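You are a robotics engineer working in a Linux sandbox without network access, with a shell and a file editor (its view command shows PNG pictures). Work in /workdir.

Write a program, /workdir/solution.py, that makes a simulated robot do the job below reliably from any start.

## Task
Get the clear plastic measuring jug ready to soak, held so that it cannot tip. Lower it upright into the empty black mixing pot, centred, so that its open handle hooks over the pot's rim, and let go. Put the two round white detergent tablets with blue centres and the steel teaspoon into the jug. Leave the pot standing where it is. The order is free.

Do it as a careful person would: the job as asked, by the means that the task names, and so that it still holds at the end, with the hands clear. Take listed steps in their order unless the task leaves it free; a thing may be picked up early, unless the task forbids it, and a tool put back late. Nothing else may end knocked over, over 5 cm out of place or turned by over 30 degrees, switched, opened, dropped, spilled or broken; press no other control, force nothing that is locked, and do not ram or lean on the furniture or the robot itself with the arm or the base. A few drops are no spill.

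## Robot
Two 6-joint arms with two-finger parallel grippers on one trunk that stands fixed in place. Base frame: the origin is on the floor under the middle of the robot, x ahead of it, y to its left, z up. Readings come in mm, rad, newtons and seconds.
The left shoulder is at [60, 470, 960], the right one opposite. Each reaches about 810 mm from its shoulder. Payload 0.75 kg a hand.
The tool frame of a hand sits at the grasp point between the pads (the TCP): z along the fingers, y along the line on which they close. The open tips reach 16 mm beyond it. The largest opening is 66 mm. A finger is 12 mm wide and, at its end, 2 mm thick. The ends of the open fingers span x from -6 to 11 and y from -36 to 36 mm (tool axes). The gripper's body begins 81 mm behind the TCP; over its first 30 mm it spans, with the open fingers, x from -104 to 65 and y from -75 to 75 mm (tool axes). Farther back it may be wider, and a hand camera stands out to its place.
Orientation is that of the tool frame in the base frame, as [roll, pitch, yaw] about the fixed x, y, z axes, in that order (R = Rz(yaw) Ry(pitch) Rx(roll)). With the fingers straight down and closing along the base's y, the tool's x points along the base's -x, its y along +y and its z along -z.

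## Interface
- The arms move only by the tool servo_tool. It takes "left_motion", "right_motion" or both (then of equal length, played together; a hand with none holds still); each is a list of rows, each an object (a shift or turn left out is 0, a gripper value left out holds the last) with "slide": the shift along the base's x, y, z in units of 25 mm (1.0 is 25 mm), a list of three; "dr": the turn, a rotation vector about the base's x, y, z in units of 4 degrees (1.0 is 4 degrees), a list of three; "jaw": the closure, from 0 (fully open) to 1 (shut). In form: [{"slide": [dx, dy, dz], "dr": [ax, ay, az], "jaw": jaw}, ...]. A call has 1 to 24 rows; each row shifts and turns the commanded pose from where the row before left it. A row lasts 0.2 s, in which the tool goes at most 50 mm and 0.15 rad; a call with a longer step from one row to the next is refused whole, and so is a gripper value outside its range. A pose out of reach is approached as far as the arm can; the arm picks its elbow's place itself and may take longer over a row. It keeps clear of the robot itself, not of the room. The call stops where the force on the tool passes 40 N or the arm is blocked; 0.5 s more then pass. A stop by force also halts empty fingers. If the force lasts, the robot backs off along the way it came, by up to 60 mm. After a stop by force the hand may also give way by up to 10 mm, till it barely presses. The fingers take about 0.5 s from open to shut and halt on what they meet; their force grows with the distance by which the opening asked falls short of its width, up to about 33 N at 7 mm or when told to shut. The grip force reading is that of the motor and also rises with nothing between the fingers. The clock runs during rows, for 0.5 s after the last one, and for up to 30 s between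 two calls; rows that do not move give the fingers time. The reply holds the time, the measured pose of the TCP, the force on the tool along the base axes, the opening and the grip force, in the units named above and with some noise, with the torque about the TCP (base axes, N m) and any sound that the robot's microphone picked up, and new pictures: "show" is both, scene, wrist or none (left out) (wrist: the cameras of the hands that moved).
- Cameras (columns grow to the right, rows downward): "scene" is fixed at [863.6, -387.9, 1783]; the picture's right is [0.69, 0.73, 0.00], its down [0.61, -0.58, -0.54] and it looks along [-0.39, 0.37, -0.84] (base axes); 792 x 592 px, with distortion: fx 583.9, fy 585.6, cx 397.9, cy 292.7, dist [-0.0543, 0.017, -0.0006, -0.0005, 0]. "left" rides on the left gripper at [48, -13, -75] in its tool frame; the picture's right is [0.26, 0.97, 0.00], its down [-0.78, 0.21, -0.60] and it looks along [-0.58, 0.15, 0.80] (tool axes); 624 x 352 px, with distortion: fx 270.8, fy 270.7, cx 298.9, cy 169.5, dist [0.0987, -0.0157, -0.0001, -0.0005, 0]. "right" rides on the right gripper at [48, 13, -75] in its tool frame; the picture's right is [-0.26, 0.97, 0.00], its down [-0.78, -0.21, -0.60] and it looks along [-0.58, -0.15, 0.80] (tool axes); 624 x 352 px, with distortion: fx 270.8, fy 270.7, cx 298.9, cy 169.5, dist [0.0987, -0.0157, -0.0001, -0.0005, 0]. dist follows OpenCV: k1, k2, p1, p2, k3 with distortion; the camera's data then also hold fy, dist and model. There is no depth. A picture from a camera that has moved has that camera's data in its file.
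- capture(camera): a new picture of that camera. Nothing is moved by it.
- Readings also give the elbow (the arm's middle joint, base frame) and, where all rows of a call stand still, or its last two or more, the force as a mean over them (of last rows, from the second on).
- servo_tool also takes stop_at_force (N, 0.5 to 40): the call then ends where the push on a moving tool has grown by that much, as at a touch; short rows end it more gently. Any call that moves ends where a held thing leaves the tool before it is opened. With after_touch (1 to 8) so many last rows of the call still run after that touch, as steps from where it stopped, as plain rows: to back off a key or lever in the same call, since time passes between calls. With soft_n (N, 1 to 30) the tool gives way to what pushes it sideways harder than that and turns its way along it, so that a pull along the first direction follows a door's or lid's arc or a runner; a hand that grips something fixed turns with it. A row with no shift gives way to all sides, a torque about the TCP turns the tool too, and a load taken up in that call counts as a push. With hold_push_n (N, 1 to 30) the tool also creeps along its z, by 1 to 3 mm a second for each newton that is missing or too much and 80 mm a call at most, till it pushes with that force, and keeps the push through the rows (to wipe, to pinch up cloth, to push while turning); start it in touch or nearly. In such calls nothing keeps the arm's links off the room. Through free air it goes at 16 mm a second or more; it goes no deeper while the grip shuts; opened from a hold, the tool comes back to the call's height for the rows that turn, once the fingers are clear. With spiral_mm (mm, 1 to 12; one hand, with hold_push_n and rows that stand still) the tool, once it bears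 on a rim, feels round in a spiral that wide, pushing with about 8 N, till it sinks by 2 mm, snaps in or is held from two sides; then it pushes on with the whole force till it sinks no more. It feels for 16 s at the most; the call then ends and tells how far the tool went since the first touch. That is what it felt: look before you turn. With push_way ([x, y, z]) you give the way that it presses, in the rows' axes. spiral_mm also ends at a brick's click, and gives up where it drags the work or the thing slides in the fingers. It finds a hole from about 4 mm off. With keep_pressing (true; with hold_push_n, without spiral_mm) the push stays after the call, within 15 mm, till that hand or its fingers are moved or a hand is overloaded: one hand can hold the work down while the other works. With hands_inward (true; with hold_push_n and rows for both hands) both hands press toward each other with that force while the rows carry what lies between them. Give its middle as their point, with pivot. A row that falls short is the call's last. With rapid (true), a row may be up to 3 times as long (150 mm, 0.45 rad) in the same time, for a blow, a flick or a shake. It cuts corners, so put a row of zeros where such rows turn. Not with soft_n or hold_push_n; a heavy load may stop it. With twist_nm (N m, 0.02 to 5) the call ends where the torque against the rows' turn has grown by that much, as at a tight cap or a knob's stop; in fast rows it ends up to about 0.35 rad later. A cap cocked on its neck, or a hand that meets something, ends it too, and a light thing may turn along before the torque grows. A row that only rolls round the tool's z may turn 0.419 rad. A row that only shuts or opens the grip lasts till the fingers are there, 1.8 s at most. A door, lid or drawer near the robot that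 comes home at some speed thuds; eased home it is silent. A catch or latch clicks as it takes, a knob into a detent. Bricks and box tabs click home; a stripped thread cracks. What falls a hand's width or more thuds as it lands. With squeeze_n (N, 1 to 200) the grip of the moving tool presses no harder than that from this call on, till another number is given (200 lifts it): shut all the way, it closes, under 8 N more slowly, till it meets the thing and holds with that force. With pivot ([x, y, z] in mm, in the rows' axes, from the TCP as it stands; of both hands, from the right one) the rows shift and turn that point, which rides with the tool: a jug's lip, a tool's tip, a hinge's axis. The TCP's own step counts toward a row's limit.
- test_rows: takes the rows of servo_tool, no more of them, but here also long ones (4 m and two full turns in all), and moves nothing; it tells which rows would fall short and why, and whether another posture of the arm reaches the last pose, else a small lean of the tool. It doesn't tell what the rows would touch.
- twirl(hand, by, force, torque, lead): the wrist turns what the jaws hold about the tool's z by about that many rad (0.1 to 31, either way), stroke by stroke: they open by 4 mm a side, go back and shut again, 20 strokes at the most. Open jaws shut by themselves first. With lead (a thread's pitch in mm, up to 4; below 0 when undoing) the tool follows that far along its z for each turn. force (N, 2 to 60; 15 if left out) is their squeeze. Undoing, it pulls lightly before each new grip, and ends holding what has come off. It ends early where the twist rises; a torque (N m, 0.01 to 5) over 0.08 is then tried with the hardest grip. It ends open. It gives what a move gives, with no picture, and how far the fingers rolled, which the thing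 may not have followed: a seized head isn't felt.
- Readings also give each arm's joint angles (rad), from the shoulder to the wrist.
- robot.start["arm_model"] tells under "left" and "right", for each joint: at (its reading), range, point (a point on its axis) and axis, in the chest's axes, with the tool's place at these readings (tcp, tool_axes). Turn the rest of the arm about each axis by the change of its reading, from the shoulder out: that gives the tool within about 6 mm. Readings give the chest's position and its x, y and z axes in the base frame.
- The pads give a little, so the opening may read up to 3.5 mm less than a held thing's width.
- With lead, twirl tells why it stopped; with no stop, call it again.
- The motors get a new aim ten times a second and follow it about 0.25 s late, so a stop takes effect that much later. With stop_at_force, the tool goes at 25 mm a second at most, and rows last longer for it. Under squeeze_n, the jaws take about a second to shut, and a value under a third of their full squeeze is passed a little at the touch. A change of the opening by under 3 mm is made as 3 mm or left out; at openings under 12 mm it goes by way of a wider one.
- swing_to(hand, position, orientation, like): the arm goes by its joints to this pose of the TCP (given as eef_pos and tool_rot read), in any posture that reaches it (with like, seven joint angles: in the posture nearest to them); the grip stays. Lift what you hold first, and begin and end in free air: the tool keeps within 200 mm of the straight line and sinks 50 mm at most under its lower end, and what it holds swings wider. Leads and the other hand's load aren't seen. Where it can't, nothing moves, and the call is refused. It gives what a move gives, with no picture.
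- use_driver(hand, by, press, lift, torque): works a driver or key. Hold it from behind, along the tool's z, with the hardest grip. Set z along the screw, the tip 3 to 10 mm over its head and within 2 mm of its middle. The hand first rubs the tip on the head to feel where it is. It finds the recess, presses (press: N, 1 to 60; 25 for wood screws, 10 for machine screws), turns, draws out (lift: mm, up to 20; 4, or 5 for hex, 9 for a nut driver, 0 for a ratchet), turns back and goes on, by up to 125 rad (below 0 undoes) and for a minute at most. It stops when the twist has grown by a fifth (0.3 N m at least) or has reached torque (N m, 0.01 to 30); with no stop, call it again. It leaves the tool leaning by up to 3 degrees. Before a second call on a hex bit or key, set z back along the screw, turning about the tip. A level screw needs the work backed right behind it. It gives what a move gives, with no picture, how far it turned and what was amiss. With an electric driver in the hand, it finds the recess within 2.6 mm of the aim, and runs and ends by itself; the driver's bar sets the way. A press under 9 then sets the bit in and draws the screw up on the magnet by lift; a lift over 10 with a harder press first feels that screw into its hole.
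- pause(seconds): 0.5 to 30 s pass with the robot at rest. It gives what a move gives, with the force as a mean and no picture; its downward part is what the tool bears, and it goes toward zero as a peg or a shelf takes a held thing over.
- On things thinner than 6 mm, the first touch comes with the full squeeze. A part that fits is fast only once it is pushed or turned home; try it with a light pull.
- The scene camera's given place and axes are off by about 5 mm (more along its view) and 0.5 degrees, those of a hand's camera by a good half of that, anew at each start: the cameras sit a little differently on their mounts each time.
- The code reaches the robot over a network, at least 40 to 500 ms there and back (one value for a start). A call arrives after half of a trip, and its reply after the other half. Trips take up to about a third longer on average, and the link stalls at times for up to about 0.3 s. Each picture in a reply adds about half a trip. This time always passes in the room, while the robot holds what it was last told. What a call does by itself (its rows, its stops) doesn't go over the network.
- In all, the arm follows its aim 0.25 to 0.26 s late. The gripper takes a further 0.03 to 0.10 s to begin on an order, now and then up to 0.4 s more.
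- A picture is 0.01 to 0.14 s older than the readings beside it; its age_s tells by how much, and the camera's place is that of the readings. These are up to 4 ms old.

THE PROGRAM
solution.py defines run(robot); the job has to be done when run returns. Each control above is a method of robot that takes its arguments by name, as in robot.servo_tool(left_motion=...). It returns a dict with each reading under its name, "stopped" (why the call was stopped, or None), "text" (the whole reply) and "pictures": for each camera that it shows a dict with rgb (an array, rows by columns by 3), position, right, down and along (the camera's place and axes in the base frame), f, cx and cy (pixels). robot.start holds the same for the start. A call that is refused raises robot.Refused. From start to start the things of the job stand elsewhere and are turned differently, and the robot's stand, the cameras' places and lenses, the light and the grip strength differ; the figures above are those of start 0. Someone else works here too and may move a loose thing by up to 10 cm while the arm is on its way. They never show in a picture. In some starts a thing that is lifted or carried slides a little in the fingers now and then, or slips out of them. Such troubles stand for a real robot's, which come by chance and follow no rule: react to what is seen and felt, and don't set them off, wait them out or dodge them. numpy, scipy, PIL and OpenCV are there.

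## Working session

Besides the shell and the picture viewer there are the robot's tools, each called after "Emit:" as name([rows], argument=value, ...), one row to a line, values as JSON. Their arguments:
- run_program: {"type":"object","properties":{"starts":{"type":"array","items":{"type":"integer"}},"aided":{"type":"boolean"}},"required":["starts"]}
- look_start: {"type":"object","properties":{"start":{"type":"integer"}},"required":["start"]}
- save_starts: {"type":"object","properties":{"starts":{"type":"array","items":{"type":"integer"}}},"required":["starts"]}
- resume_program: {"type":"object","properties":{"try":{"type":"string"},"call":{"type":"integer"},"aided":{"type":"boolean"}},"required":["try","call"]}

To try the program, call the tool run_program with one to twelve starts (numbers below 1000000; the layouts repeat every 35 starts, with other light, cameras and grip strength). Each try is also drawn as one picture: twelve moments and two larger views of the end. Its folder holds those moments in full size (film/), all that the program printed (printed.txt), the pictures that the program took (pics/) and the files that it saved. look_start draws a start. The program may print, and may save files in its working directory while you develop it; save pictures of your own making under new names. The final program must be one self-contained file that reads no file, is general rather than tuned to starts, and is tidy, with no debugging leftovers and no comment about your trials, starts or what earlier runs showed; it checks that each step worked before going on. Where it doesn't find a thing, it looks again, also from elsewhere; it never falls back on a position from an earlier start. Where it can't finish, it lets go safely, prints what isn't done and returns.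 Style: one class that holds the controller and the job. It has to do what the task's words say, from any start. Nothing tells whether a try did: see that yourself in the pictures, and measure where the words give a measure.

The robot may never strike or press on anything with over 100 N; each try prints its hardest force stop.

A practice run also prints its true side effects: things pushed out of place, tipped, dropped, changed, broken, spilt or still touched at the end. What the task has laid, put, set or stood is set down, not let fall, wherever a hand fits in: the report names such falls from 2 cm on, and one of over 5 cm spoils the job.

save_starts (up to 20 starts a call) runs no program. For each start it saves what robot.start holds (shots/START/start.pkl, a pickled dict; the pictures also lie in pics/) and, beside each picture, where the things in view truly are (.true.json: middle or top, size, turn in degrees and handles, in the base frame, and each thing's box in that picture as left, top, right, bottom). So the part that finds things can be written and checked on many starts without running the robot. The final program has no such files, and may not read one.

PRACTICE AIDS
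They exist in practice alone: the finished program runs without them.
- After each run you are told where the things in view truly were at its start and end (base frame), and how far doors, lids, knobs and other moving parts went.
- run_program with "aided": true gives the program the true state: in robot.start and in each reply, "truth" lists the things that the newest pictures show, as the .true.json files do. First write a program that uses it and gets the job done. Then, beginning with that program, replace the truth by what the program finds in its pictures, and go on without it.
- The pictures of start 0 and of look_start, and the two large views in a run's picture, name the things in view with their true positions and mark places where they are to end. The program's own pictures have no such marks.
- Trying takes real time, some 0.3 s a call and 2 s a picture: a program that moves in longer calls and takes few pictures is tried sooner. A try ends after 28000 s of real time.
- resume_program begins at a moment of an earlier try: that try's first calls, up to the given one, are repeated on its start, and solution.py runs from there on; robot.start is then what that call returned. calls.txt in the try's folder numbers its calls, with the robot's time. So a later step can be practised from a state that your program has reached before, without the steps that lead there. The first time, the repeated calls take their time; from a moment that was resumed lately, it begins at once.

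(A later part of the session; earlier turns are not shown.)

```bash
cd /workdir && cat src/c_vision.py
```

```text
# ---------------------------------------------------------------- pictures

DIRECTIONS = 12
CLEAR = {'jug': 0.53, 'pot': 0.53, 'tablet': 0.6, 'spoon': 0.6}    # least quality of a new find
FAINT = {'jug': 0.45, 'pot': 0.47, 'tablet': 0.5, 'spoon': 0.44}   # and of a thing found again


def make_view(picture):
    """A picture with its camera; `free` marks the pixels that may be used."""
    u, _, vt = np.linalg.svd(np.array([picture[k] for k in ('right', 'down', 'along')], float).T)
    rgb = np.asarray(picture['rgb'])
    light = np.log(rgb.astype(np.float32) + 40)
    free = np.zeros(rgb.shape[:2], np.uint8)
    free[4:-4, 4:-4] = 1
    return SimpleNamespace(
        eye=np.array(picture['position'], float), axes=u @ vt, free=free, bright=rgb.max(2) > 90,
        focal=np.array([picture['f'], picture.get('fy', picture['f'])], float),
        centre=np.array([picture['cx'], picture['cy']], float),
        radial=np.array(picture.get('dist', np.zeros(5)), float)[[0, 1, 4]],
        tones=np.dstack([light @ np.float32([0.3, 0.5, 0.2]), light[..., 2] - light[..., 0]]))


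def find_edges(view):
    """Adds maps of how much each pixel is a step or a line, one map for each direction."""
    y, x = np.mgrid[-8:9, -8:9]
    energy = []
    for a in np.arange(DIRECTIONS) * np.pi / DIRECTIONS:
        along, across = x * np.cos(a) + y * np.sin(a), y * np.cos(a) - x * np.sin(a)
        bell = np.exp(-0.5 * (along / 2.8) ** 2 - 0.5 * (across / 1.1) ** 2)
        step, line = bell * across, bell * (across ** 2 - np.average(across ** 2, weights=bell))
        energy.append(sum(cv2.filter2D(view.tones, -1, np.float32(k / np.linalg.norm(k))) ** 2
                          for k in (step, line)))
    energy = np.array(energy)
    lit = (view.free > 0) & view.bright
    plain = lit if lit.sum() > 2000 else view.free > 0
    grain = np.percentile(energy[:, plain][:, ::7], 30, axis=(0, 1))
    energy = energy @ np.float32(1 / (grain + 1e-6))
    view.edges = energy / (cv2.dilate(energy.max(0), np.ones((5, 5), np.uint8)) + 40) * view.free
    usual = cv2.blur(view.edges.mean(0), (11, 11))
    view.contrast = np.array([cv2.GaussianBlur(e, (0, 0), 1) - usual for e in view.edges]) * view.free
    return view


def project(view, points):
    x, y, depth = np.moveaxis((points - view.eye) @ view.axes, -1, 0)
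    depth = np.maximum(depth, 1.0)
    r = np.minimum((x * x + y * y) / (depth * depth), 2.5)
    k1, k2, k3 = view.radial
    scale = (1 + r * (k1 + r * (k2 + r * k3))) / depth
    return np.stack([x * scale, y * scale], -1) * view.focal + view.centre


def pixels(view, uv):
    """Row and column of the nearest pixels."""
    rows, columns = view.free.shape
    return (np.clip(uv[..., 1] + 0.5, 0, rows - 1).astype(int),
            np.clip(uv[..., 0] + 0.5, 0, columns - 1).astype(int))


def hide(view, corners):
    """Leaves out the part of the picture that a convex body covers."""
    share = np.linspace(0, 1, 8)[:, None, None, None]
    points = (corners[:, None] * share + corners * (1 - share)).reshape(-1, 3)
    points = points[(points - view.eye) @ view.axes[:, 2] > 8]
    if len(points):
        hull = cv2.convexHull(np.int32(np.clip(project(view, points), -9000, 9000)))
        cv2.fillConvexPoly(view.free, hull, 0)
        cv2.polylines(view.free, [hull], True, 0, 11)


def trace(view, outline, T):
    """The outline as the view sees it at T: points, normals in the picture, maps and weights."""
    middle, way, wide, thick, facing, weight = np.split(outline, [3, 6, 9, 12, 15], axis=1)
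    eye = apply(inverse(T), view.eye)
    points = middle
    for _ in range(3):
        side = np.cross(way, unit(points - eye))
        a, b = dot(wide, side), dot(thick, side)
        points = middle + (wide * a + thick * b) / (np.hypot(a, b) + 1e-9)
    faces_us = dot(facing, unit(eye - points)) >= 0.1 * dot(facing, facing)
    crosswise = norm(np.cross(way, unit(eye - middle))) > np.where(norm(wide) > 20, 0.5, 0.3)
    run = unit(project(view, apply(T, points + way)) - project(view, apply(T, points)))
    layer = np.rint(heading(run) * DIRECTIONS / np.pi).astype(int) % DIRECTIONS
    return apply(T, points), run[:, ::-1] * [-1, 1], layer, (weight * faces_us)[:, 0] * crosswise


def support(view, outline, T, nudges):
    """How well the picture's edges bear out the outline, for many poses near T."""
    points, _, layer, weight = trace(view, outline, T)
    moved = apply(nudged(shift(place(T)), nudges), points[weight > 0] - place(T))
    contrast = view.contrast[(layer[weight > 0], *pixels(view, project(view, moved)))]
    return contrast @ weight[weight > 0] / (weight.sum() + 1e-9)


def fit(views, outline, prior, spread, start):
    """Pulls an outline onto the edges. Gives its pose and the share of it that lies on edges."""
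    T = start
    for reach in (2.5, 2, 2, 1.4, 1.4, 1, 1, 1, 1):
        stiffness = np.diag((spread + 1e-6) ** -2.0)
        pull = stiffness @ difference(prior, T)
        borne = seen = whole = 0.0
        for view in views:
            points, normal, layer, weight = trace(view, outline, T)
            uv = project(view, points)
            whole += weight.sum()
            weight = weight * view.free[pixels(view, uv)]
            seen += weight.sum()
            steps = np.linspace(-3, 3, 13 + 2 * int(4 * reach)) * reach
            u, v = np.float32(uv[:, None] + steps[:, None] * normal[:, None]).transpose(2, 0, 1)
            rows, columns = view.free.shape
            strength = cv2.remap(view.edges.reshape(-1, columns), u,
                                 np.clip(v, 0, rows - 1) + np.float32(layer[:, None] * rows),
                                 cv2.INTER_LINEAR) ** 2 * np.exp(-0.5 * (steps / reach) ** 2)
            total = strength.sum(1) * (steps[1] - steps[0])
            weight = weight * total / (total + 0.25)
            borne += weight.sum()
            gap = strength @ steps / (strength.sum(1) + 1e-9)
            slope = np.hstack([10 * dot(project(view, points + 0.1 * e) - uv, normal)
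                               for e in (X, Y, Z)])
            slope = np.c_[slope, np.cross(points - place(T), slope)]
            weighted = slope.T * weight / (2 * reach) ** 2
            stiffness, pull = stiffness + weighted @ slope, pull + 1.5 * weighted @ gap
        T = nudged(T, np.linalg.solve(stiffness, pull))
    return T, borne / max(seen, 0.35 * whole, 1e-9)


def track(views, outline, prior, spread):
    """The best fit near the prior pose; spread holds six standard deviations."""
    spread = np.array(spread, float)
    middle = shift(outline[:, :3].mean(0))
    outline = np.c_[outline[:, :3] - place(middle), outline[:, 3:]]
    prior = prior @ middle
    draw = np.random.default_rng(0).normal
    nudges = draw(size=(5000, 6)) * spread
    for narrowing in (0.35, 0.15, 0.07, 0.03):
        merit = np.mean([support(view, outline, prior, nudges) for view in views], 0)
        merit -= 0.002 * norm(nudges / (spread + 1e-9)) ** 2
        best = nudges[np.argsort(-merit)[:40]]
        nudges = np.r_[best, np.repeat(best, 40, 0) + draw(size=(1600, 6)) * spread * narrowing]
    T, quality = max((fit(views, outline, prior, spread, nudged(prior, d))
                      for d in best[[0, 8, 30]]), key=lambda result: result[1])
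    return T @ inverse(middle), quality


def peaks(score, count, apart):
    """Indices of the highest local maxima of a map."""
    top = np.argwhere(score == cv2.dilate(score, np.ones((apart, apart), np.uint8)))
    return top[np.argsort(-score[tuple(top.T)])[:count]]


def tall_spots(view, outline):
    """Likely poses on the bench for a tall round thing."""
    step, tile = 4, 20
    xs, ys = (np.arange(low, high, step * tile) + step * tile / 2 for low, high in WORKSPACE)
    offsets = (np.arange(tile) - tile / 2) * step
    nudges = np.c_[grid(offsets, offsets), np.zeros((tile * tile, 4))]
    score = np.block([[support(view, outline, shift([x, y, BENCH]), nudges).reshape(tile, tile)
                       for y in ys] for x in xs])
    return [shift([*(np.min(WORKSPACE, 1) + step * index), BENCH]) for index in peaks(score, 4, 9)]


def flat_spots(view, name):
    """Likely poses for a tablet or the spoon, from small patches that stand out from the wood."""
    step = 2
    points = np.dstack(np.meshgrid(*(np.arange(low, high, step) for low, high in WORKSPACE),
                                   BENCH + (15 if name == 'tablet' else 7), indexing='ij'))
    where = pixels(view, project(view, points))
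    free = view.free[where] > 0
    light, blue = np.moveaxis(cv2.GaussianBlur(view.tones, (0, 0), 0.7)[where], -1, 0)
    disc = cv2.getStructuringElement(cv2.MORPH_ELLIPSE, (29, 29))
    paler = cv2.morphologyEx(np.where(free, blue, blue.max()), cv2.MORPH_TOPHAT, disc) * free
    if name == 'tablet':
        return [shift([*points[i, j, :2], BENCH]) for i, j in peaks(cv2.GaussianBlur(paler, (0, 0), 5), 14, 11)]
    darker = cv2.morphologyEx(np.where(free, light, light.min()), cv2.MORPH_BLACKHAT, disc) * free
    wood = blue - paler < np.percentile(blue[free], 10) + 0.13 if free.any() else free
    odd = np.clip(darker / 0.3 + paler / 0.15 - 0.2, 0, 1)
    bowl, handle = cv2.GaussianBlur(odd, (0, 0), 4), cv2.dilate(odd, np.ones((3, 3), np.uint8)) * wood
    spots = np.argwhere(bowl[::2, ::2] > 0.5) * 2
    turns = turn(Z, np.arange(0, 360, 4) * DEG)

    def mean(image, xs, ys):
        offsets = np.rint(apply(turns, grid(xs, ys, [0]))[..., :2] / step).astype(int) + 80
        padded = np.pad(image, 80)
        return sum(padded[spots[:, :1] + o[:, 0], spots[:, 1:] + o[:, 1]]
                   for o in offsets.swapaxes(0, 1)) / offsets.shape[1]

    along = np.arange(-110, -30, 12)
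    merit = (np.minimum(mean(handle, along, [0]), mean(odd, [-12, 0, 12], [-7, 0, 7]))
             - mean(odd, along, [-14, 14]) - 0.3 * mean(odd, [-128, 33], [0]))
    score, yaw = np.zeros_like(odd), np.zeros(odd.shape, int)
    score[tuple(spots.T)], yaw[tuple(spots.T)] = merit.max(1), merit.argmax(1)
    return [shift([*points[i, j, :2], BENCH]) @ turns[yaw[i, j]] @ shift(-47 * X)
            for i, j in peaks(score, 4, 15) if score[i, j] > 0.25]


def looks_like(view, thing, T, if_hidden=False):
    """Whether the colours at T suit the thing: white for a tablet, shiny grey for the spoon."""
    def tones(points):
        where = pixels(view, project(view, apply(T, points)))
        return view.tones[where][view.free[where] > 0]

    c = circle(16)
    if thing.name == 'tablet':
        rims = thing.outline[:64, :3]
        top = rims[rims[:, 2] > rims[:, 2].max() - 5]
        inner = tones(np.concatenate([top + share * (top.mean(0) - top) for share in (0.23, 0.38)]))
        outer = tones(34 * c)
    elif thing.name == 'spoon':
        inner = tones(np.r_[c * [8, 5, 0], c * [16, 10, 0]] + [47, 0, 8])
        outer = tones(c * [90, 30, 0])
    else:
        return True
    if len(inner) < 12 or len(outer) < 3:
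        return if_hidden
    paler = np.median(inner[:, 1]) - np.percentile(outer[:, 1], 25)
    if thing.name == 'tablet':
        return paler > 0.12 and np.median(inner[:, 0]) > np.median(outer[:, 0]) + 0.05
    return 0.03 < paler < 0.28 and np.ptp(inner[:, 0]) > 0.35


def found(name, outline, T, quality, shows_turn=True):
    return SimpleNamespace(name=name, outline=outline, pose=T, quality=quality, shows_turn=shows_turn)


def clearest_first(things):
    return sorted((thing for thing in things if thing.quality > CLEAR[thing.name]),
                  key=lambda thing: -thing.quality)


def search(view, name, fallen=False, last=None):
    """The things of this name that are on the bench. Less proof will do where one was last."""
    lies = LIES[name] if fallen else LIES[name][:1]
    if name in ('jug', 'pot'):
        spots = tall_spots(view, ROUND_JUG if name == 'jug' else lies[0][0])
    else:
        spots = flat_spots(view, name)
    shifts = np.arange(-16, 17, 2) if fallen else np.arange(-8, 9, 2)
    nudges = grid(shifts, shifts, *[[0]] * 4)
    things = []
    for spot, (outline, turns, doubt) in itertools.product(spots, lies):
        poses = spot @ turn(Z, np.array(turns) * DEG)
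        merit = np.array([support(view, outline, T, nudges) for T in poses])
        i, j = np.unravel_index(merit.argmax(), merit.shape)
        start = nudged(poses[i], nudges[j])
        spread = np.array([6, 6, 4, 0.01, 0.01, 0.03 * (len(turns) > 1)])
        T, quality = fit([view], outline, start, spread, start)
        quality += 0.08 * (last is not None and norm(place(T - last)) < 35) - doubt
        thing = found(name, outline, levelled(T), quality, len(turns) > 1)
        if looks_like(view, thing, T):
            things.append(thing)
    return clearest_first(things)


def search_pot(view, pot, seat):
    """The jug, if it is seen in the pot: where it was let go, else however deep and straight."""
    points, _, _, weight = trace(view, pot_outline(16), pot)
    drawn = np.zeros_like(view.free)
    drawn[pixels(view, project(view, points[weight > 0]))] = 1
    free = view.free * (1 - cv2.dilate(drawn, np.ones((4, 4), np.uint8)))
    view = SimpleNamespace(**{**vars(view), 'free': free, 'contrast': view.contrast * free})
    if seat is not None:
        outline = jug_outside(place(seat)[2])
        quality = track([view], outline, pot @ seat, [2, 2, 2, 0.01, 0.01, 0.03])[1]
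        if quality > FAINT['jug']:
            return [found('jug', outline, pot @ seat, 1.0)]
    nudges = np.c_[grid(*[np.arange(-9, 10, 3)] * 3), np.zeros((343, 3))]
    things = []
    for height, askew in ((27, 0.03), (30, 0.1), (55, 0.12), (85, 0.12)):
        outline = jug_outside(height)
        poses = pot @ turn(Z, np.arange(0, 360, 6) * DEG) @ shift([4, 0, height])
        likeliest = max(poses, key=lambda T: support(view, outline, T, nudges).max())
        T, quality = track([view], outline, likeliest, [5, 5, 8, askew, askew, 0.06])
        base = place(inverse(pot) @ T)
        if norm(base[:2]) < 22 and base[2] > 14:
            things.append(found('jug', outline, T, quality - askew / 2))
    return clearest_first(things)
```

```bash
cd /workdir && cat src/d_arm.py
```

```text
# ---------------------------------------------------------------- arm and hand

UPPER_ARM, FOREARM, HAND = 305.9, 300.0, 199.7
LIMB = 48.0                                  # half the thickness of the forearm
REACH = 572.0                                # how far the wrist goes from the shoulder with ease
STRAIGHT = 0.85                              # with the elbow bent less, friction reads as a high force
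LOWEST = np.array([-2.0, -1.5, 0.24, -2.6, 0.3, -3.0])
HIGHEST = np.array([2.0, 1.38, 2.7, 2.6, 2.16, 3.0])
SAG = np.array([0, -10, -10, 0, 6, 0]) / 1000        # how far the joints trail their aim at rest
FRICTION = np.array([2, 16, 7, 4, 5, 3]) / 1000      # and how much more when they move
TIP = np.array([3.3, 0, 16])                 # midway between the fingertips, in tool axes
RAIL = grid([-38, 0, 38], range(-75, 76, 25), [-81, -105])      # the two bars of the gripper's body
HOUSING = grid([-104, -82, -60], [-28, 0, 28], [-81, -120])


def attitude(azimuth, tilt, roll):
    """Fingers tilted from straight down toward the azimuth; at no roll the camera is beneath."""
    return turn(Z, azimuth) @ turn(Y, -np.asarray(tilt)) @ np.diag([-1.0, 1, -1, 1]) @ turn(Z, roll)


def to_joints(shoulder, T):
    """Swing, lift of the upper arm, bend of the elbow and the three angles of the wrist."""
    wrist = apply(T, -HAND * Z) - shoulder
    d = np.clip(norm(wrist), 50, UPPER_ARM + FOREARM - 1e-3)
    lift = (np.arctan2(norm(wrist[..., :2]), wrist[..., 2])
            - np.arccos((UPPER_ARM ** 2 + d * d - FOREARM ** 2) / (2 * UPPER_ARM * d)))
    bend = np.arccos((d * d - UPPER_ARM ** 2 - FOREARM ** 2) / (2 * UPPER_ARM * FOREARM))
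    M = turn(Y, -lift - bend) @ turn(Z, -heading(wrist)) @ T
    return np.stack([heading(wrist), lift, bend, heading(M[..., 2]), lean(M),
                     np.arctan2(M[..., 2, 1], -M[..., 2, 0])], -1)


def to_frames(shoulder, q):
    """Poses of the elbow and of the tool."""
    elbow = shift(shoulder) @ turn(Z, q[..., 0]) @ turn(Y, q[..., 1]) @ shift(UPPER_ARM * Z)
    wrist = elbow @ turn(Y, q[..., 2]) @ shift(FOREARM * Z)
    return elbow, wrist @ turn(Z, q[..., 3]) @ turn(Y, q[..., 4]) @ turn(Z, q[..., 5]) @ shift(HAND * Z)


def elbow_at(shoulder, T):
    return place(to_frames(shoulder, to_joints(shoulder, T))[0])


def slack(shoulder, T):
    """How far the joints are from their limits at T; below zero if it cannot be reached."""
    q = to_joints(shoulder, T)
    return np.minimum(q - LOWEST, HIGHEST - q).min(-1)


def pulled_in(shoulder, T, *like):
    """T, drawn level toward the shoulder till it is in easy reach, or in as easy as `like` is."""
    reach = max([REACH] + [norm(apply(other, -HAND * Z) - shoulder) + 3 for other in like])
    wrist = apply(T, -HAND * Z) - shoulder
    level = wrist * [1, 1, 0]
    excess = norm(level) - np.sqrt(np.maximum(min(reach, 600) ** 2 - wrist[..., 2] ** 2, 1e4))
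    return shift(-unit(level) * np.maximum(excess, 0)[..., None]) @ T


def finger_parts(opening):
    """Corners of the convex parts of both fingers, in tool axes."""
    blade = [[8, 0, 16], [-2, 0, 16], [8, 3, 16], [20, 26, -40], [-21, 5, -40], [-21, 26, -40],
             [-27, 6, -58], [22, 32, -56]]
    root = [[31, 4, -48], [27, 27, -50], [33, 4, -62], [28, 30, -62], [0, 6, -62], [0, 6, -48]]
    return [(part + opening / 2 * Y) * [1, side, 1] for part in (blade, root) for side in (-1, 1)]


def hand_points(opening):
    """Points spread over the fingers, the gripper's body and the camera, in tool axes."""
    z = np.linspace(16, -74, 13)
    x_low, x_high, y_low, y_high = (np.interp(-z, [-16, 40, 55], ends) for ends in (
        [-1.4, -22, -33], [8, 20, 33], [0, 5.7, 5], [3, 26, 32]))
    fingers = [np.c_[x, side * (y + opening / 2), z]
               for x in (x_low, x_high) for y in (y_low, y_high) for side in (-1, 1)]
    return np.concatenate([*fingers, RAIL, HOUSING, grid([45, 65], [-32, 0, 32], [-66, -95]),
                           *(44 * circle(8) - back * Z for back in (130, 165, HAND))])


def rod_gap(points, a, b):
    """Distance of points from the line between a and b."""
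    share = np.clip(dot(points - a, b - a) / dot(b - a, b - a), 0, 1)
    return norm(points - a - share * (b - a))


def drum_gap(points, foot, radius, height):
    """Distance of points from an upright drum; below zero inside it."""
    out, over = norm(points[..., :2] - foot[:2]) - radius, points[..., 2] - foot[2] - height
    return np.hypot(np.maximum(out, 0), np.maximum(over, 0)) + np.minimum(np.maximum(out, over), 0)


DRUMS = {                                    # x, radius and height of drums that hold each thing
    'pot': [(0, 79, POT_HEIGHT)],
    'jug': [(0, 60, JUG_HEIGHT), (-50, 22, JUG_HEIGHT), (82, 20, 138)],
    'tablet': [(0, 20, 17)],
    'spoon': [(55, 16, 11), (38, 15, 11), (10, 6, 13), (-15, 6, 10), (-40, 6, 6), (-63, 7, 6)],
}
BODIES = {                                   # points that stand for each thing when it is held
    'jug': np.r_[50 * circle(12), 56 * circle(8) + 90 * Z, HANDLE[::2] + 5 * X],
    'tablet': np.r_[20 * circle(8), 20 * circle(8) + 16 * Z],
    'spoon': np.r_[spoon_middle(np.linspace(-70, 70, 11)), [[47, 15, 8], [47, -15, 8]]],
}
OPENING = {'jug': 40.0, 'tablet': 64.0, 'spoon': 26.0}       # of the fingers as they come down
HELD_OPENING = {'jug': (1.0, 12), 'tablet': (12, 44), 'spoon': (0.5, 16)}


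def rim_grasps():
    """Tool poses, in the jug's frame, that pinch its wall with the camera on top."""
    angle, side, tilt = grid([a for a in range(0, 360, 6) if abs(a - 180) > 38], [-1, 1],
                             range(24, 58, 3)).T
    tilt, depth = tilt * DEG, 13.0
    ahead = np.minimum(0.375 * (depth + 4.7 * np.sin(tilt)) * np.tan(tilt + 20 * DEG), 19)
    tip = np.stack([-ahead ** 2 / 232, side * ahead, 0 * ahead - depth], -1)
    return (turn(Z, angle * DEG) @ shift([58.5, 0, JUG_HEIGHT]) @ turn(Y, 3.8 * DEG) @ shift(tip)
            @ attitude(side * np.pi / 2, tilt, np.pi) @ shift(-TIP))


def tablet_grasps():
    """Tool poses that take a tablet by its sides; tilted fingers reach a little past its middle."""
    azimuth, tilt, roll = grid(range(0, 360, 10), range(0, 56, 3), [0, 180]).T * DEG
    tip = np.outer(5 * np.sin(tilt), X) + 6 * Z
    return turn(Z, azimuth) @ shift(tip) @ attitude(0, tilt, roll) @ shift(-TIP)


def spoon_grasps():
    """Tool poses that pinch the spoon's neck by its edges, with the fingertips on the bench."""
    cant, azimuth, tilt, roll = grid(range(-45, 46, 3), [0, 180], range(0, 46, 5), [0, 180]).T * DEG
    R = turn(X, cant) @ attitude(azimuth, tilt, roll)
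    neck = spoon_middle(np.where(azimuth == 0, -12 + 20 * np.abs(cant), 6))
    lowest = apply(R, grid([-4.7, 4.7], [-6, 6], [0]))[..., 2].min(-1)
    bite = (neck[:, 2] + lowest) / -R[:, 2, 2]
    return shift(neck) @ R @ shift(bite[:, None] * Z - TIP)


def mouth_floor(points, margin=11):
    """The lowest height that points may take when they are lowered into or beside the jug."""
    r = norm(points[..., :2]) + margin
    return np.where(r < 57, np.maximum(36, (r - 48) * JUG_HEIGHT / 9),
                    np.where(r < 103 + 2 * margin, JUG_HEIGHT + margin, 20))


def shortfall(value, wanted):
    return np.maximum(wanted - value, 0)


def strain(shoulder, *poses):
    """The cost of taking all these poses; 1000 or more if one is out of reach."""
    q = np.array([to_joints(shoulder, T) for T in poses])
    room, bend = np.minimum(q - LOWEST, HIGHEST - q).min((0, -1)), q[..., 2].min(0)
    return (300 * shortfall(room, 0.35) ** 2 + 1000 * (room < 0.02)
            + 300 * shortfall(bend, STRAIGHT) ** 2 + 500 * shortfall(bend, 0.58))


GRASPS = {'jug': rim_grasps(), 'tablet': tablet_grasps(), 'spoon': spoon_grasps()}
```

```bash
cd /workdir && sed -n 1,420p src/e_job.py
```

```text
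# ---------------------------------------------------------------- controller and job

SEAT = (21.0, 33.0)      # lowest and highest that the jug's base comes to rest above the pot's
OFF_CENTRE = 4.0         # with the jug this far toward its handle, its spout has as much room
OVER_RIM = POT_HEIGHT + 27
ROUNDS = 14


class SoakJob:
    """A step that fails raises RuntimeError; the job then makes things safe, looks and tries anew."""

    def __init__(self, robot):
        self.robot = robot
        self.reading = robot.start
        self.things = []
        self.seat = None                     # the jug's pose in the pot's frame, once it is there
        self.left_at = None                  # the same, as measured when the jug was let go
        self.pot_afar = None                 # the pot's pose as the scene camera sees it
        self.lowerings = 0                   # how often the jug has been taken to the pot
        self.visits = []                     # arm and place, whenever a hand went for a thing in vain
        self.tried = []                      # tool poses of the grasps that have been tried
        self.left_to_do = {'tablet': 2, 'spoon': 1}
        self.arms = [self.make_arm(side) for side in ('left', 'right')]
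        self.scene_eye = np.array(robot.start['pictures']['scene']['position'], float)

    # ------------------------------------------------------------ moving

    def make_arm(self, side):
        start = self.robot.start
        shoulder = (np.array(start['chest position'])
                    + np.array(start['arm_model'][side]['point'][1]) @ np.array(start['chest axes']))
        arm = SimpleNamespace(side=side, shoulder=shoulder, held=None, grip=None, taken_at=None,
                              pot=None, home=shift(shoulder + [240, 0, 200]) @ attitude(0, 0, 0))
        arm.aim, arm.trail, arm.drag = self.tool(arm), np.zeros(6), np.zeros(6)
        arm.camera = self.camera_mount(arm, start['pictures'][side])
        return arm

    def other(self, arm):
        return self.arms[arm is self.arms[0]]

    def tool(self, arm):
        roll, pitch, yaw = self.reading[arm.side + '_tool_rot']
        return (shift(self.reading[arm.side + '_eef_pos'])
                @ turn(Z, yaw) @ turn(Y, pitch) @ turn(X, roll))

    def opening(self, arm):
        return self.reading[arm.side + '_width']

    def joints(self, arm):
        return to_joints(arm.shoulder, self.tool(arm))

    def send(self, arm, rows, **options):
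        """Plays the rows. Tells why they were stopped, if they were."""
        for first in range(0, len(rows), 24):
            try:
                self.reading = self.robot.servo_tool(
                    **{arm.side + '_motion': rows[first:first + 24]}, **options)
                stopped = self.reading['stopped']
            except self.robot.Refused as refusal:
                stopped = f'a move was refused: {refusal}'
            if stopped:
                arm.drag = np.zeros(6)
                arm.aim = self.aim_for(arm, self.joints(arm))
                return stopped
        return None

    def set_fingers(self, arm, opening, squeeze=200):
        stopped = self.send(arm, [{'jaw': 1 - opening / 66}, {}], squeeze_n=squeeze)
        if stopped:
            raise RuntimeError(stopped)

    def aim_for(self, arm, q):
        """The pose to command so that the soft joints come to rest at these angles."""
        return nudged(to_frames(arm.shoulder, q + SAG + FRICTION * arm.drag)[1], arm.trail)

    def rows_along(self, arm, path):
        """Rows that lead through a list of joint angles."""
        before, rows = self.joints(arm), []
        for q in path:
            arm.drag = np.clip(arm.drag + (q - before) / 0.003, -1, 1)
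            before, aim = q, self.aim_for(arm, q)
            d = difference(aim, arm.aim)
            count = int(max(norm(d[:3]) / 48, norm(d[3:]) / 0.145)) + 1
            rows += [{'slide': (d[:3] / 25 / count).tolist(),
                      'dr': (d[3:] / (4 * DEG) / count).tolist()}] * count
            arm.aim = aim
        return rows

    def follow(self, arm, path, learn=0.7):
        """Runs through joint angles, and learns how far the tool trails its aim."""
        for _ in range(6):
            stopped = self.send(arm, self.rows_along(arm, path))
            if not stopped or 'force' not in stopped or self.joints(arm)[2] > STRAIGHT:
                break
            path = path[norm(path - self.joints(arm)).argmin():]
        if stopped or 'leant on' in self.reading['text']:
            raise RuntimeError(stopped or f'the {arm.side} arm touches something')
        miss = difference(to_frames(arm.shoulder, path[-1])[1], self.tool(arm))
        arm.trail = arm.trail + learn * miss
        if norm(miss[:3]) > 30 or norm(miss[3:]) > 10 * DEG:
            raise RuntimeError(f'the {arm.side} hand has not got where it was sent')

    def paced(self, arm, path, pace):
        """The same path of joint angles, in steps of at most `pace` mm, with gentle ends."""
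        poses = to_frames(arm.shoulder, path)[1]
        steps = np.array([difference(b, a) for a, b in zip(poses, poses[1:])])
        lengths = [norm(steps[:, :3]), 300 * norm(steps[:, 3:]), 120 * norm(np.diff(path, axis=0))]
        way = np.r_[0, np.cumsum(np.max(lengths, 0) + 1e-6)]
        count = int(way[-1] / pace) + 3
        speed = np.minimum(np.minimum(np.arange(count) + 0.7, count - 0.3 - np.arange(count)), 2.7)
        at = np.cumsum(speed) / speed.sum() * way[-1]
        return np.stack([np.interp(at, way, angles) for angles in path.T], -1)

    def go_through(self, arm, poses, pace):
        if slack(arm.shoulder, poses[-1]) < -0.04:
            raise RuntimeError('a pose is out of reach')
        path = to_joints(arm.shoulder, np.array([self.tool(arm), *poses]))
        self.follow(arm, self.paced(arm, path, pace))

    def glide(self, arm, goal, pace, within):
        """Moves the tool straight to the goal, and corrects until it is within so many mm."""
        start, trail = self.tool(arm), arm.trail
        steps = np.linspace(0, 1, 9)[1:, None] * difference(goal, start)
        self.go_through(arm, nudged(start, steps), pace)
        misses = []
        while True:
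            d = difference(goal, self.tool(arm))
            misses.append(max(norm(d[:3]), 120 * norm(d[3:])))
            if misses[-1] < within or len(misses) > 6:
                return
            if len(misses) > 2 and min(misses[-2:]) > max(0.85 * misses[-3], 3.5):
                arm.trail = trail            # something bears the hand: do not press on
                return self.ease(arm)
            self.follow(arm, [to_joints(arm.shoulder, goal)])

    def approach(self, arm, goal, pace, within):
        """Glides to a goal where the hand is to touch nothing."""
        self.glide(arm, goal, pace, within)
        if norm(place(self.tool(arm) - goal)) > 9:
            raise RuntimeError(f'something is in the way of the {arm.side} hand')

    def ease(self, arm):
        """Stops pressing, and stays."""
        self.follow(arm, [self.joints(arm)], learn=0)

    def feel_down(self, arm, goal, highest, lowest, firm):
        """Lowers the tool to where it is borne, between two heights reckoned from the goal.

        It counts as borne once it stays `firm` mm above its aim.
        """
        height = place(self.tool(arm) - goal)[2]
        while height > lowest - firm:
            height -= 2
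            step = shift(height * Z) @ goal
            self.follow(arm, [to_joints(arm.shoulder, step)], learn=0.3 * (height > highest))
            if place(self.tool(arm) - step)[2] > firm + shortfall(highest, height + firm):
                break
        self.ease(arm)

    def rise(self, arm, by):
        lifts = shift(np.linspace(0, by, 7)[1:, None] * Z)
        self.go_through(arm, pulled_in(arm.shoulder, lifts @ self.tool(arm), self.tool(arm)), 14)

    def low_route(self, arm, goal):
        """Tool poses that take a held thing straight across the bench, no higher than it must."""
        ends = np.array([self.tool(arm), goal])
        poses = to_frames(arm.shoulder, np.linspace(*to_joints(arm.shoulder, ends), 20))[1]
        line = np.linspace(*place(ends @ arm.grip), 20)
        line[:, 2] = min(line[[0, -1], 2])
        lifts = shift(np.arange(0, 300, 12)[:, None, None] * Z)
        poses = pulled_in(arm.shoulder, lifts @ shift(line - place(poses @ arm.grip)) @ poses, *ends)
        barred = self.spare_room(arm, poses, goal, 45) < 0
        least = np.max(barred[:-1] * np.arange(1, len(lifts))[:, None], 0)
        least = np.max([least, np.r_[0, least[:-1]], np.r_[least[1:], 0]], 0)
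        least = np.minimum(np.maximum.accumulate(least), np.maximum.accumulate(least[::-1])[::-1])
        return poses[least, range(len(line))]

    def routes(self, arm, goal):
        """Lists of tool poses by which the hand may go to the goal, the lowest first."""
        if arm.held:
            yield self.low_route(arm, goal)
        for level in np.arange(BENCH, BENCH + 400, 30):
            yield [pulled_in(arm.shoulder, shift(shortfall(place(T)[2], level) * Z) @ T, T)
                   for T in (self.tool(arm), goal)]

    def travel(self, arm, goal):
        """Takes the hand to the goal by the first route that keeps clear, else by the clearest."""
        options = []
        for route in self.routes(arm, goal):
            q = to_joints(arm.shoulder, np.array([self.tool(arm), *route, goal]))
            q[1:-1] = np.clip(q[1:-1], LOWEST + 0.03, HIGHEST - 0.03)
            path = np.concatenate([np.linspace(a, b, 2 + int(12 * norm(b - a)))
                                   for a, b in zip(q, q[1:])])
            poses = to_frames(arm.shoulder, path)[1]
            room = self.spare_room(arm, poses, goal, 24 if arm.held else 45).min()
            options.append((room, path))
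            if room > -3:
                break
        path = max(options, key=lambda option: option[0])[1]
        self.follow(arm, self.paced(arm, path, 30 if arm.held else 36))

    def away(self, arm):
        return norm(place(self.tool(arm) - arm.home)) > 40

    def park(self, arm):
        if self.away(arm):
            self.travel(arm, arm.home)

    # ------------------------------------------------------------ room to move

    def thing(self, name):
        return next((thing for thing in self.things if thing.name == name), None)

    def body(self, arm):
        """Points on the hand and on what it holds, in tool axes."""
        held = [apply(arm.grip, BODIES[arm.held.name])] if arm.held else []
        return np.concatenate([hand_points(self.opening(arm)), *held])

    def arm_gap(self, arm, T, points):
        """Distance of points from an arm whose tool is at T."""
        wrist, body, tip = apply(T, [[0, 0, -HAND], [-20, 0, -110], TIP])
        return np.minimum.reduce([rod_gap(points, elbow_at(arm.shoulder, T), wrist) - LIMB,
                                  rod_gap(points, wrist, tip) - LIMB, norm(points - body) - 110])

    def gap(self, arm, points, but=()):
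        """For each set of points, its least distance from the things and from the other arm."""
        gaps = [self.arm_gap(self.other(arm), self.tool(self.other(arm)), points)]
        for thing in self.things:
            if not any(thing is t for t in (arm.held, *but)):
                gaps += [drum_gap(points, apply(thing.pose, x * X), radius, height)
                         for x, radius, height in DRUMS[thing.name]]
        return np.min([gap.min(-1) for gap in gaps], 0)

    def clearance(self, arm, poses, points, but=(), bench=BENCH):
        """For each tool pose, the room round the forearm and round points given in tool axes."""
        forearm = np.linspace(elbow_at(arm.shoulder, poses), apply(poses, -HAND * Z), 9, axis=-2)
        points = apply(poses, points)
        return np.minimum.reduce([self.gap(arm, points, but), self.gap(arm, forearm) - LIMB,
                                  points[..., 2].min(-1) - bench])

    def spare_room(self, arm, poses, goal, wanted):
        """How much more room than wanted there is on the way; less is wanted near its ends."""
        points = self.body(arm)
        for T in (self.tool(arm), goal):
            wanted = np.minimum(wanted, self.clearance(arm, T, points) + norm(place(poses - T)) / 4)
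        return self.clearance(arm, poses, points) - wanted

    def effort(self, arm, poses, start):
        """A measure of how far the joints turn between two poses."""
        return norm(to_joints(arm.shoulder, poses) - to_joints(arm.shoulder, start))

    # ------------------------------------------------------------ seeing

    def camera_mount(self, arm, picture):
        """The camera's pose in tool axes, corrected by where it sees the fingertips."""
        view, T = find_edges(make_view(picture)), self.tool(arm)
        spread = [7] * 3 + [0.004] * 3
        fingers, quality = track([view], finger_outline(self.opening(arm)), T, spread)
        camera = shift(view.eye - (place(fingers - T) if quality > 0.65 else 0))
        camera[:3, :3] = view.axes
        return inverse(T) @ camera

    def look(self, viewer=None):
        """A view from an arm's camera, or from the scene camera, with the robot masked out."""
        name = viewer.side if viewer else 'scene'
        view = make_view(self.robot.capture(camera=name)['pictures'][name])
        for arm in self.arms:
            T = self.tool(arm)
            if arm is viewer:
                view.eye = place(T @ arm.camera)
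            else:
                around = grid([-35, 35], [-35, 35], [-35, 35])
                wrist = apply(T, around - HAND * Z)
                hide(view, np.r_[elbow_at(arm.shoulder, T) + around, wrist])
                hide(view, np.r_[apply(T, grid([-35, 55], [-75, 75], [-75])), wrist])
                hide(view, apply(T, HOUSING))
            for part in finger_parts(self.opening(arm)):
                hide(view, apply(T, part))
        return find_edges(view)

    def viewpoints(self, arm, target, distance, aim):
        """Tool poses from which the hand's camera sees the target, with their sights and costs."""
        azimuth, tilt, roll = grid(range(-75, 76, 15), range(-24, 73, 8), range(-150, 181, 30)).T * DEG
        R = attitude(heading(target - arm.shoulder) + azimuth, tilt, roll)
        sights = apply(R, arm.camera[:3, :3] @ unit(np.array(aim, float)))
        poses = shift(target - distance * sights - apply(R, place(arm.camera))) @ R
        keep = (slack(arm.shoulder, poses) > 0.1) & (sights[:, 2] < -0.1)
        room = self.clearance(arm, poses[keep], self.body(arm)[::3])
        keep[keep] = room > 20
        if not keep.any():
            raise RuntimeError('the hand cannot look there')
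        costs = shortfall(room[room > 20], 60) ** 2 / 10 + strain(arm.shoulder, poses[keep]) / 2
        return poses[keep], sights[keep], costs

    def go_and_look(self, arm, target, distance, like, seen=(), steep=40):
        """Looks down at the target from a pose that is much like the given one."""
        poses, sights, costs = self.viewpoints(arm, target, distance, (0, -0.12, 1))
        lines = target - sights[:, None] * np.linspace(40, distance, 8)[:, None]
        costs += (shortfall(self.gap(arm, lines, seen), 30) + steep * (1 + sights[:, 2])
                  + 15 * self.effort(arm, poses, like))
        self.set_fingers(arm, 66)
        self.travel(arm, poses[costs.argmin()])
        return self.look(arm)

    def refind(self, view, thing, prior, off, askew):
        """The thing's pose in a view, if it is about `off` mm from where it was expected."""
        for wide, least in ((off, FAINT), (2 * off, CLEAR)):
            spread = [wide, wide, min(wide, 8), askew, askew, (askew + 0.02) * (thing.name in HANDLED)]
            T, quality = track([view], thing.outline, prior, spread)
            if (quality > least[thing.name] and norm(place(T - prior)) < 10 + 2.5 * off
                    and looks_like(view, thing.name, T, if_hidden=True)):
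                return T
        return None

    def bench_views(self):
        """Views of the bench: first the scene camera's, then the hands' from several places."""
        for arm in self.arms:
            self.park(arm)
        yield self.look()
        for x, inward in ((560, 330), (420, 430), (680, 250), (520, 120)):
            for arm in self.arms:
                target = np.array([x, arm.shoulder[1] - inward * np.sign(arm.shoulder[1]), BENCH])
                yield self.go_and_look(arm, target, 400, arm.home, self.things)
                self.park(arm)

    def count(self, name):
        return sum(thing.name == name for thing in self.things)

    def note(self, name, things, most=1):
        """Adds the found things that are not known yet, up to so many of the kind."""
        for thing in things:
            apart = {name: 34, 'pot': 75 * (name != 'jug')}
            if self.count(name) < most and all(
                    norm(place(thing.pose - known.pose)[:2]) >= apart.get(known.name, 0)
                    for known in self.things):
                self.things.append(thing)

    def survey(self, needed):
        """Finds everything anew, and keeps looking while one of the needed things is missing."""
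        self.things, self.seat = [], None
        for arm in self.arms:
            arm.pot = None
        for view in self.bench_views():
            self.note('pot', search(view, 'pot', self.pot_afar))
            pot = self.thing('pot')
            if pot and not self.thing('jug'):
                beside = [jug for jug in search(view, 'jug') if norm(place(jug.pose - pot.pose)) > 100]
                inside = search_pot(view, pot.pose, self.left_at) if self.lowerings else []
                self.note('jug', clearest_first(beside + inside))
                jug = self.thing('jug')
                if jug and jug.outline is not OUTLINES['jug']:
                    self.seat = inverse(pot.pose) @ jug.pose
            if pot:
                self.pot_afar = pot.pose
                hide(view, apply(pot.pose, np.r_[60 * circle(12), 77 * circle(12) + POT_HEIGHT * Z]))
            self.note('tablet', search(view, 'tablet'), 2)
            self.note('spoon', search(view, 'spoon'))
            if all(self.count(name) >= n for name, n in {'pot': 1, 'jug': 1, **needed}.items()):
                return

    # ------------------------------------------------------------ taking and letting go

    def failures(self, thing, arms):
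        """How often these arms went for a thing where it lies now, and did not get hold of it."""
        return sum(any(arm is a for a in arms) and norm(at - place(thing.pose)) < 30
                   for arm, at in self.visits)

    def grasp_costs(self, arm, thing):
        """The grasps of a thing that the arm can reach, with a cost for each."""
        grasps = GRASPS[thing.name]
        poses = thing.pose @ grasps
        costs = strain(arm.shoulder, poses, poses @ shift(-60 * Z))
        grasps, poses, costs = grasps[costs < 1000], poses[costs < 1000], costs[costs < 1000]
        hand = hand_points(OPENING[thing.name])
        gap = np.minimum.reduce([
            self.clearance(arm, poses, hand, [thing], bench=0),
            *(self.clearance(arm, poses @ shift(-back * Z), hand_points(66), [thing], bench=0) + 2
              for back in (25, 45, 70)),
            apply(grasps, hand[hand[:, 2] < -50])[..., 2].min(-1) + 4])
        if thing.name == 'jug':
            gap = np.minimum(gap, rod_gap(apply(grasps, hand), HANDLE[0], HANDLE[6]).min(-1) - 6)
        costs += shortfall(gap, 18) ** 2 / 3 + 25 * shortfall(gap, 10) + 1000 * (gap < 3)
        sight = unit(place(thing.pose) - place(poses @ shift(-26 * Z) @ arm.camera))
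        costs += 150 * shortfall(-sight[:, 2], 0.5) * (thing.name == 'spoon')
        costs += 100 * self.failures(thing, [arm])
        for T in self.tried:
            costs += 15 * (norm(place(poses - T)) < 30) * (self.effort(arm, poses, T) < 0.3)
        return grasps, costs + 2 * self.effort(arm, poses, self.tool(arm))

    def size_up(self, arm, thing, grasp):
        """Takes a first look at a thing from the hand that is to grasp it."""
        self.visits.append((arm, place(thing.pose)))
        middle = apply(thing.pose, BODIES[thing.name]).mean(0)
        around = [thing, self.thing('pot')] if self.seat is not None and thing.name == 'jug' else [thing]
        view = self.go_and_look(arm, middle, 300 if thing.name == 'jug' else 220,
                                thing.pose @ grasp, around)
        self.follow_up(view, thing, 14, 0.04)

    def follow_up(self, view, thing, off, askew):
        T = self.refind(view, thing, thing.pose, off, askew)
        if T is None:
            raise RuntimeError(f'the {thing.name} is not where it was')
        self.realign(thing, T)

    def realign(self, thing, T):
        """Takes T as the thing's pose. All else shifts with it, as the error is the viewer's."""
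        top = DRUMS[thing.name][0][2] * Z
        error = shift(apply(T, top) - apply(thing.pose, top))
        for other in self.things:
            other.pose = T if other is thing else error @ other.pose
        if thing.name == 'pot' and self.seat is not None:
            self.thing('jug').pose = T @ self.seat

    def close_in(self, arm, thing, grasp, far, near):
        """Brings the open fingers to within `near` mm of the grasp, looking again as they come."""
        self.tried.append(thing.pose @ grasp)
        self.travel(arm, thing.pose @ grasp @ shift(-far * Z))
        self.follow_up(self.look(arm), thing, 7, 0.025)
```

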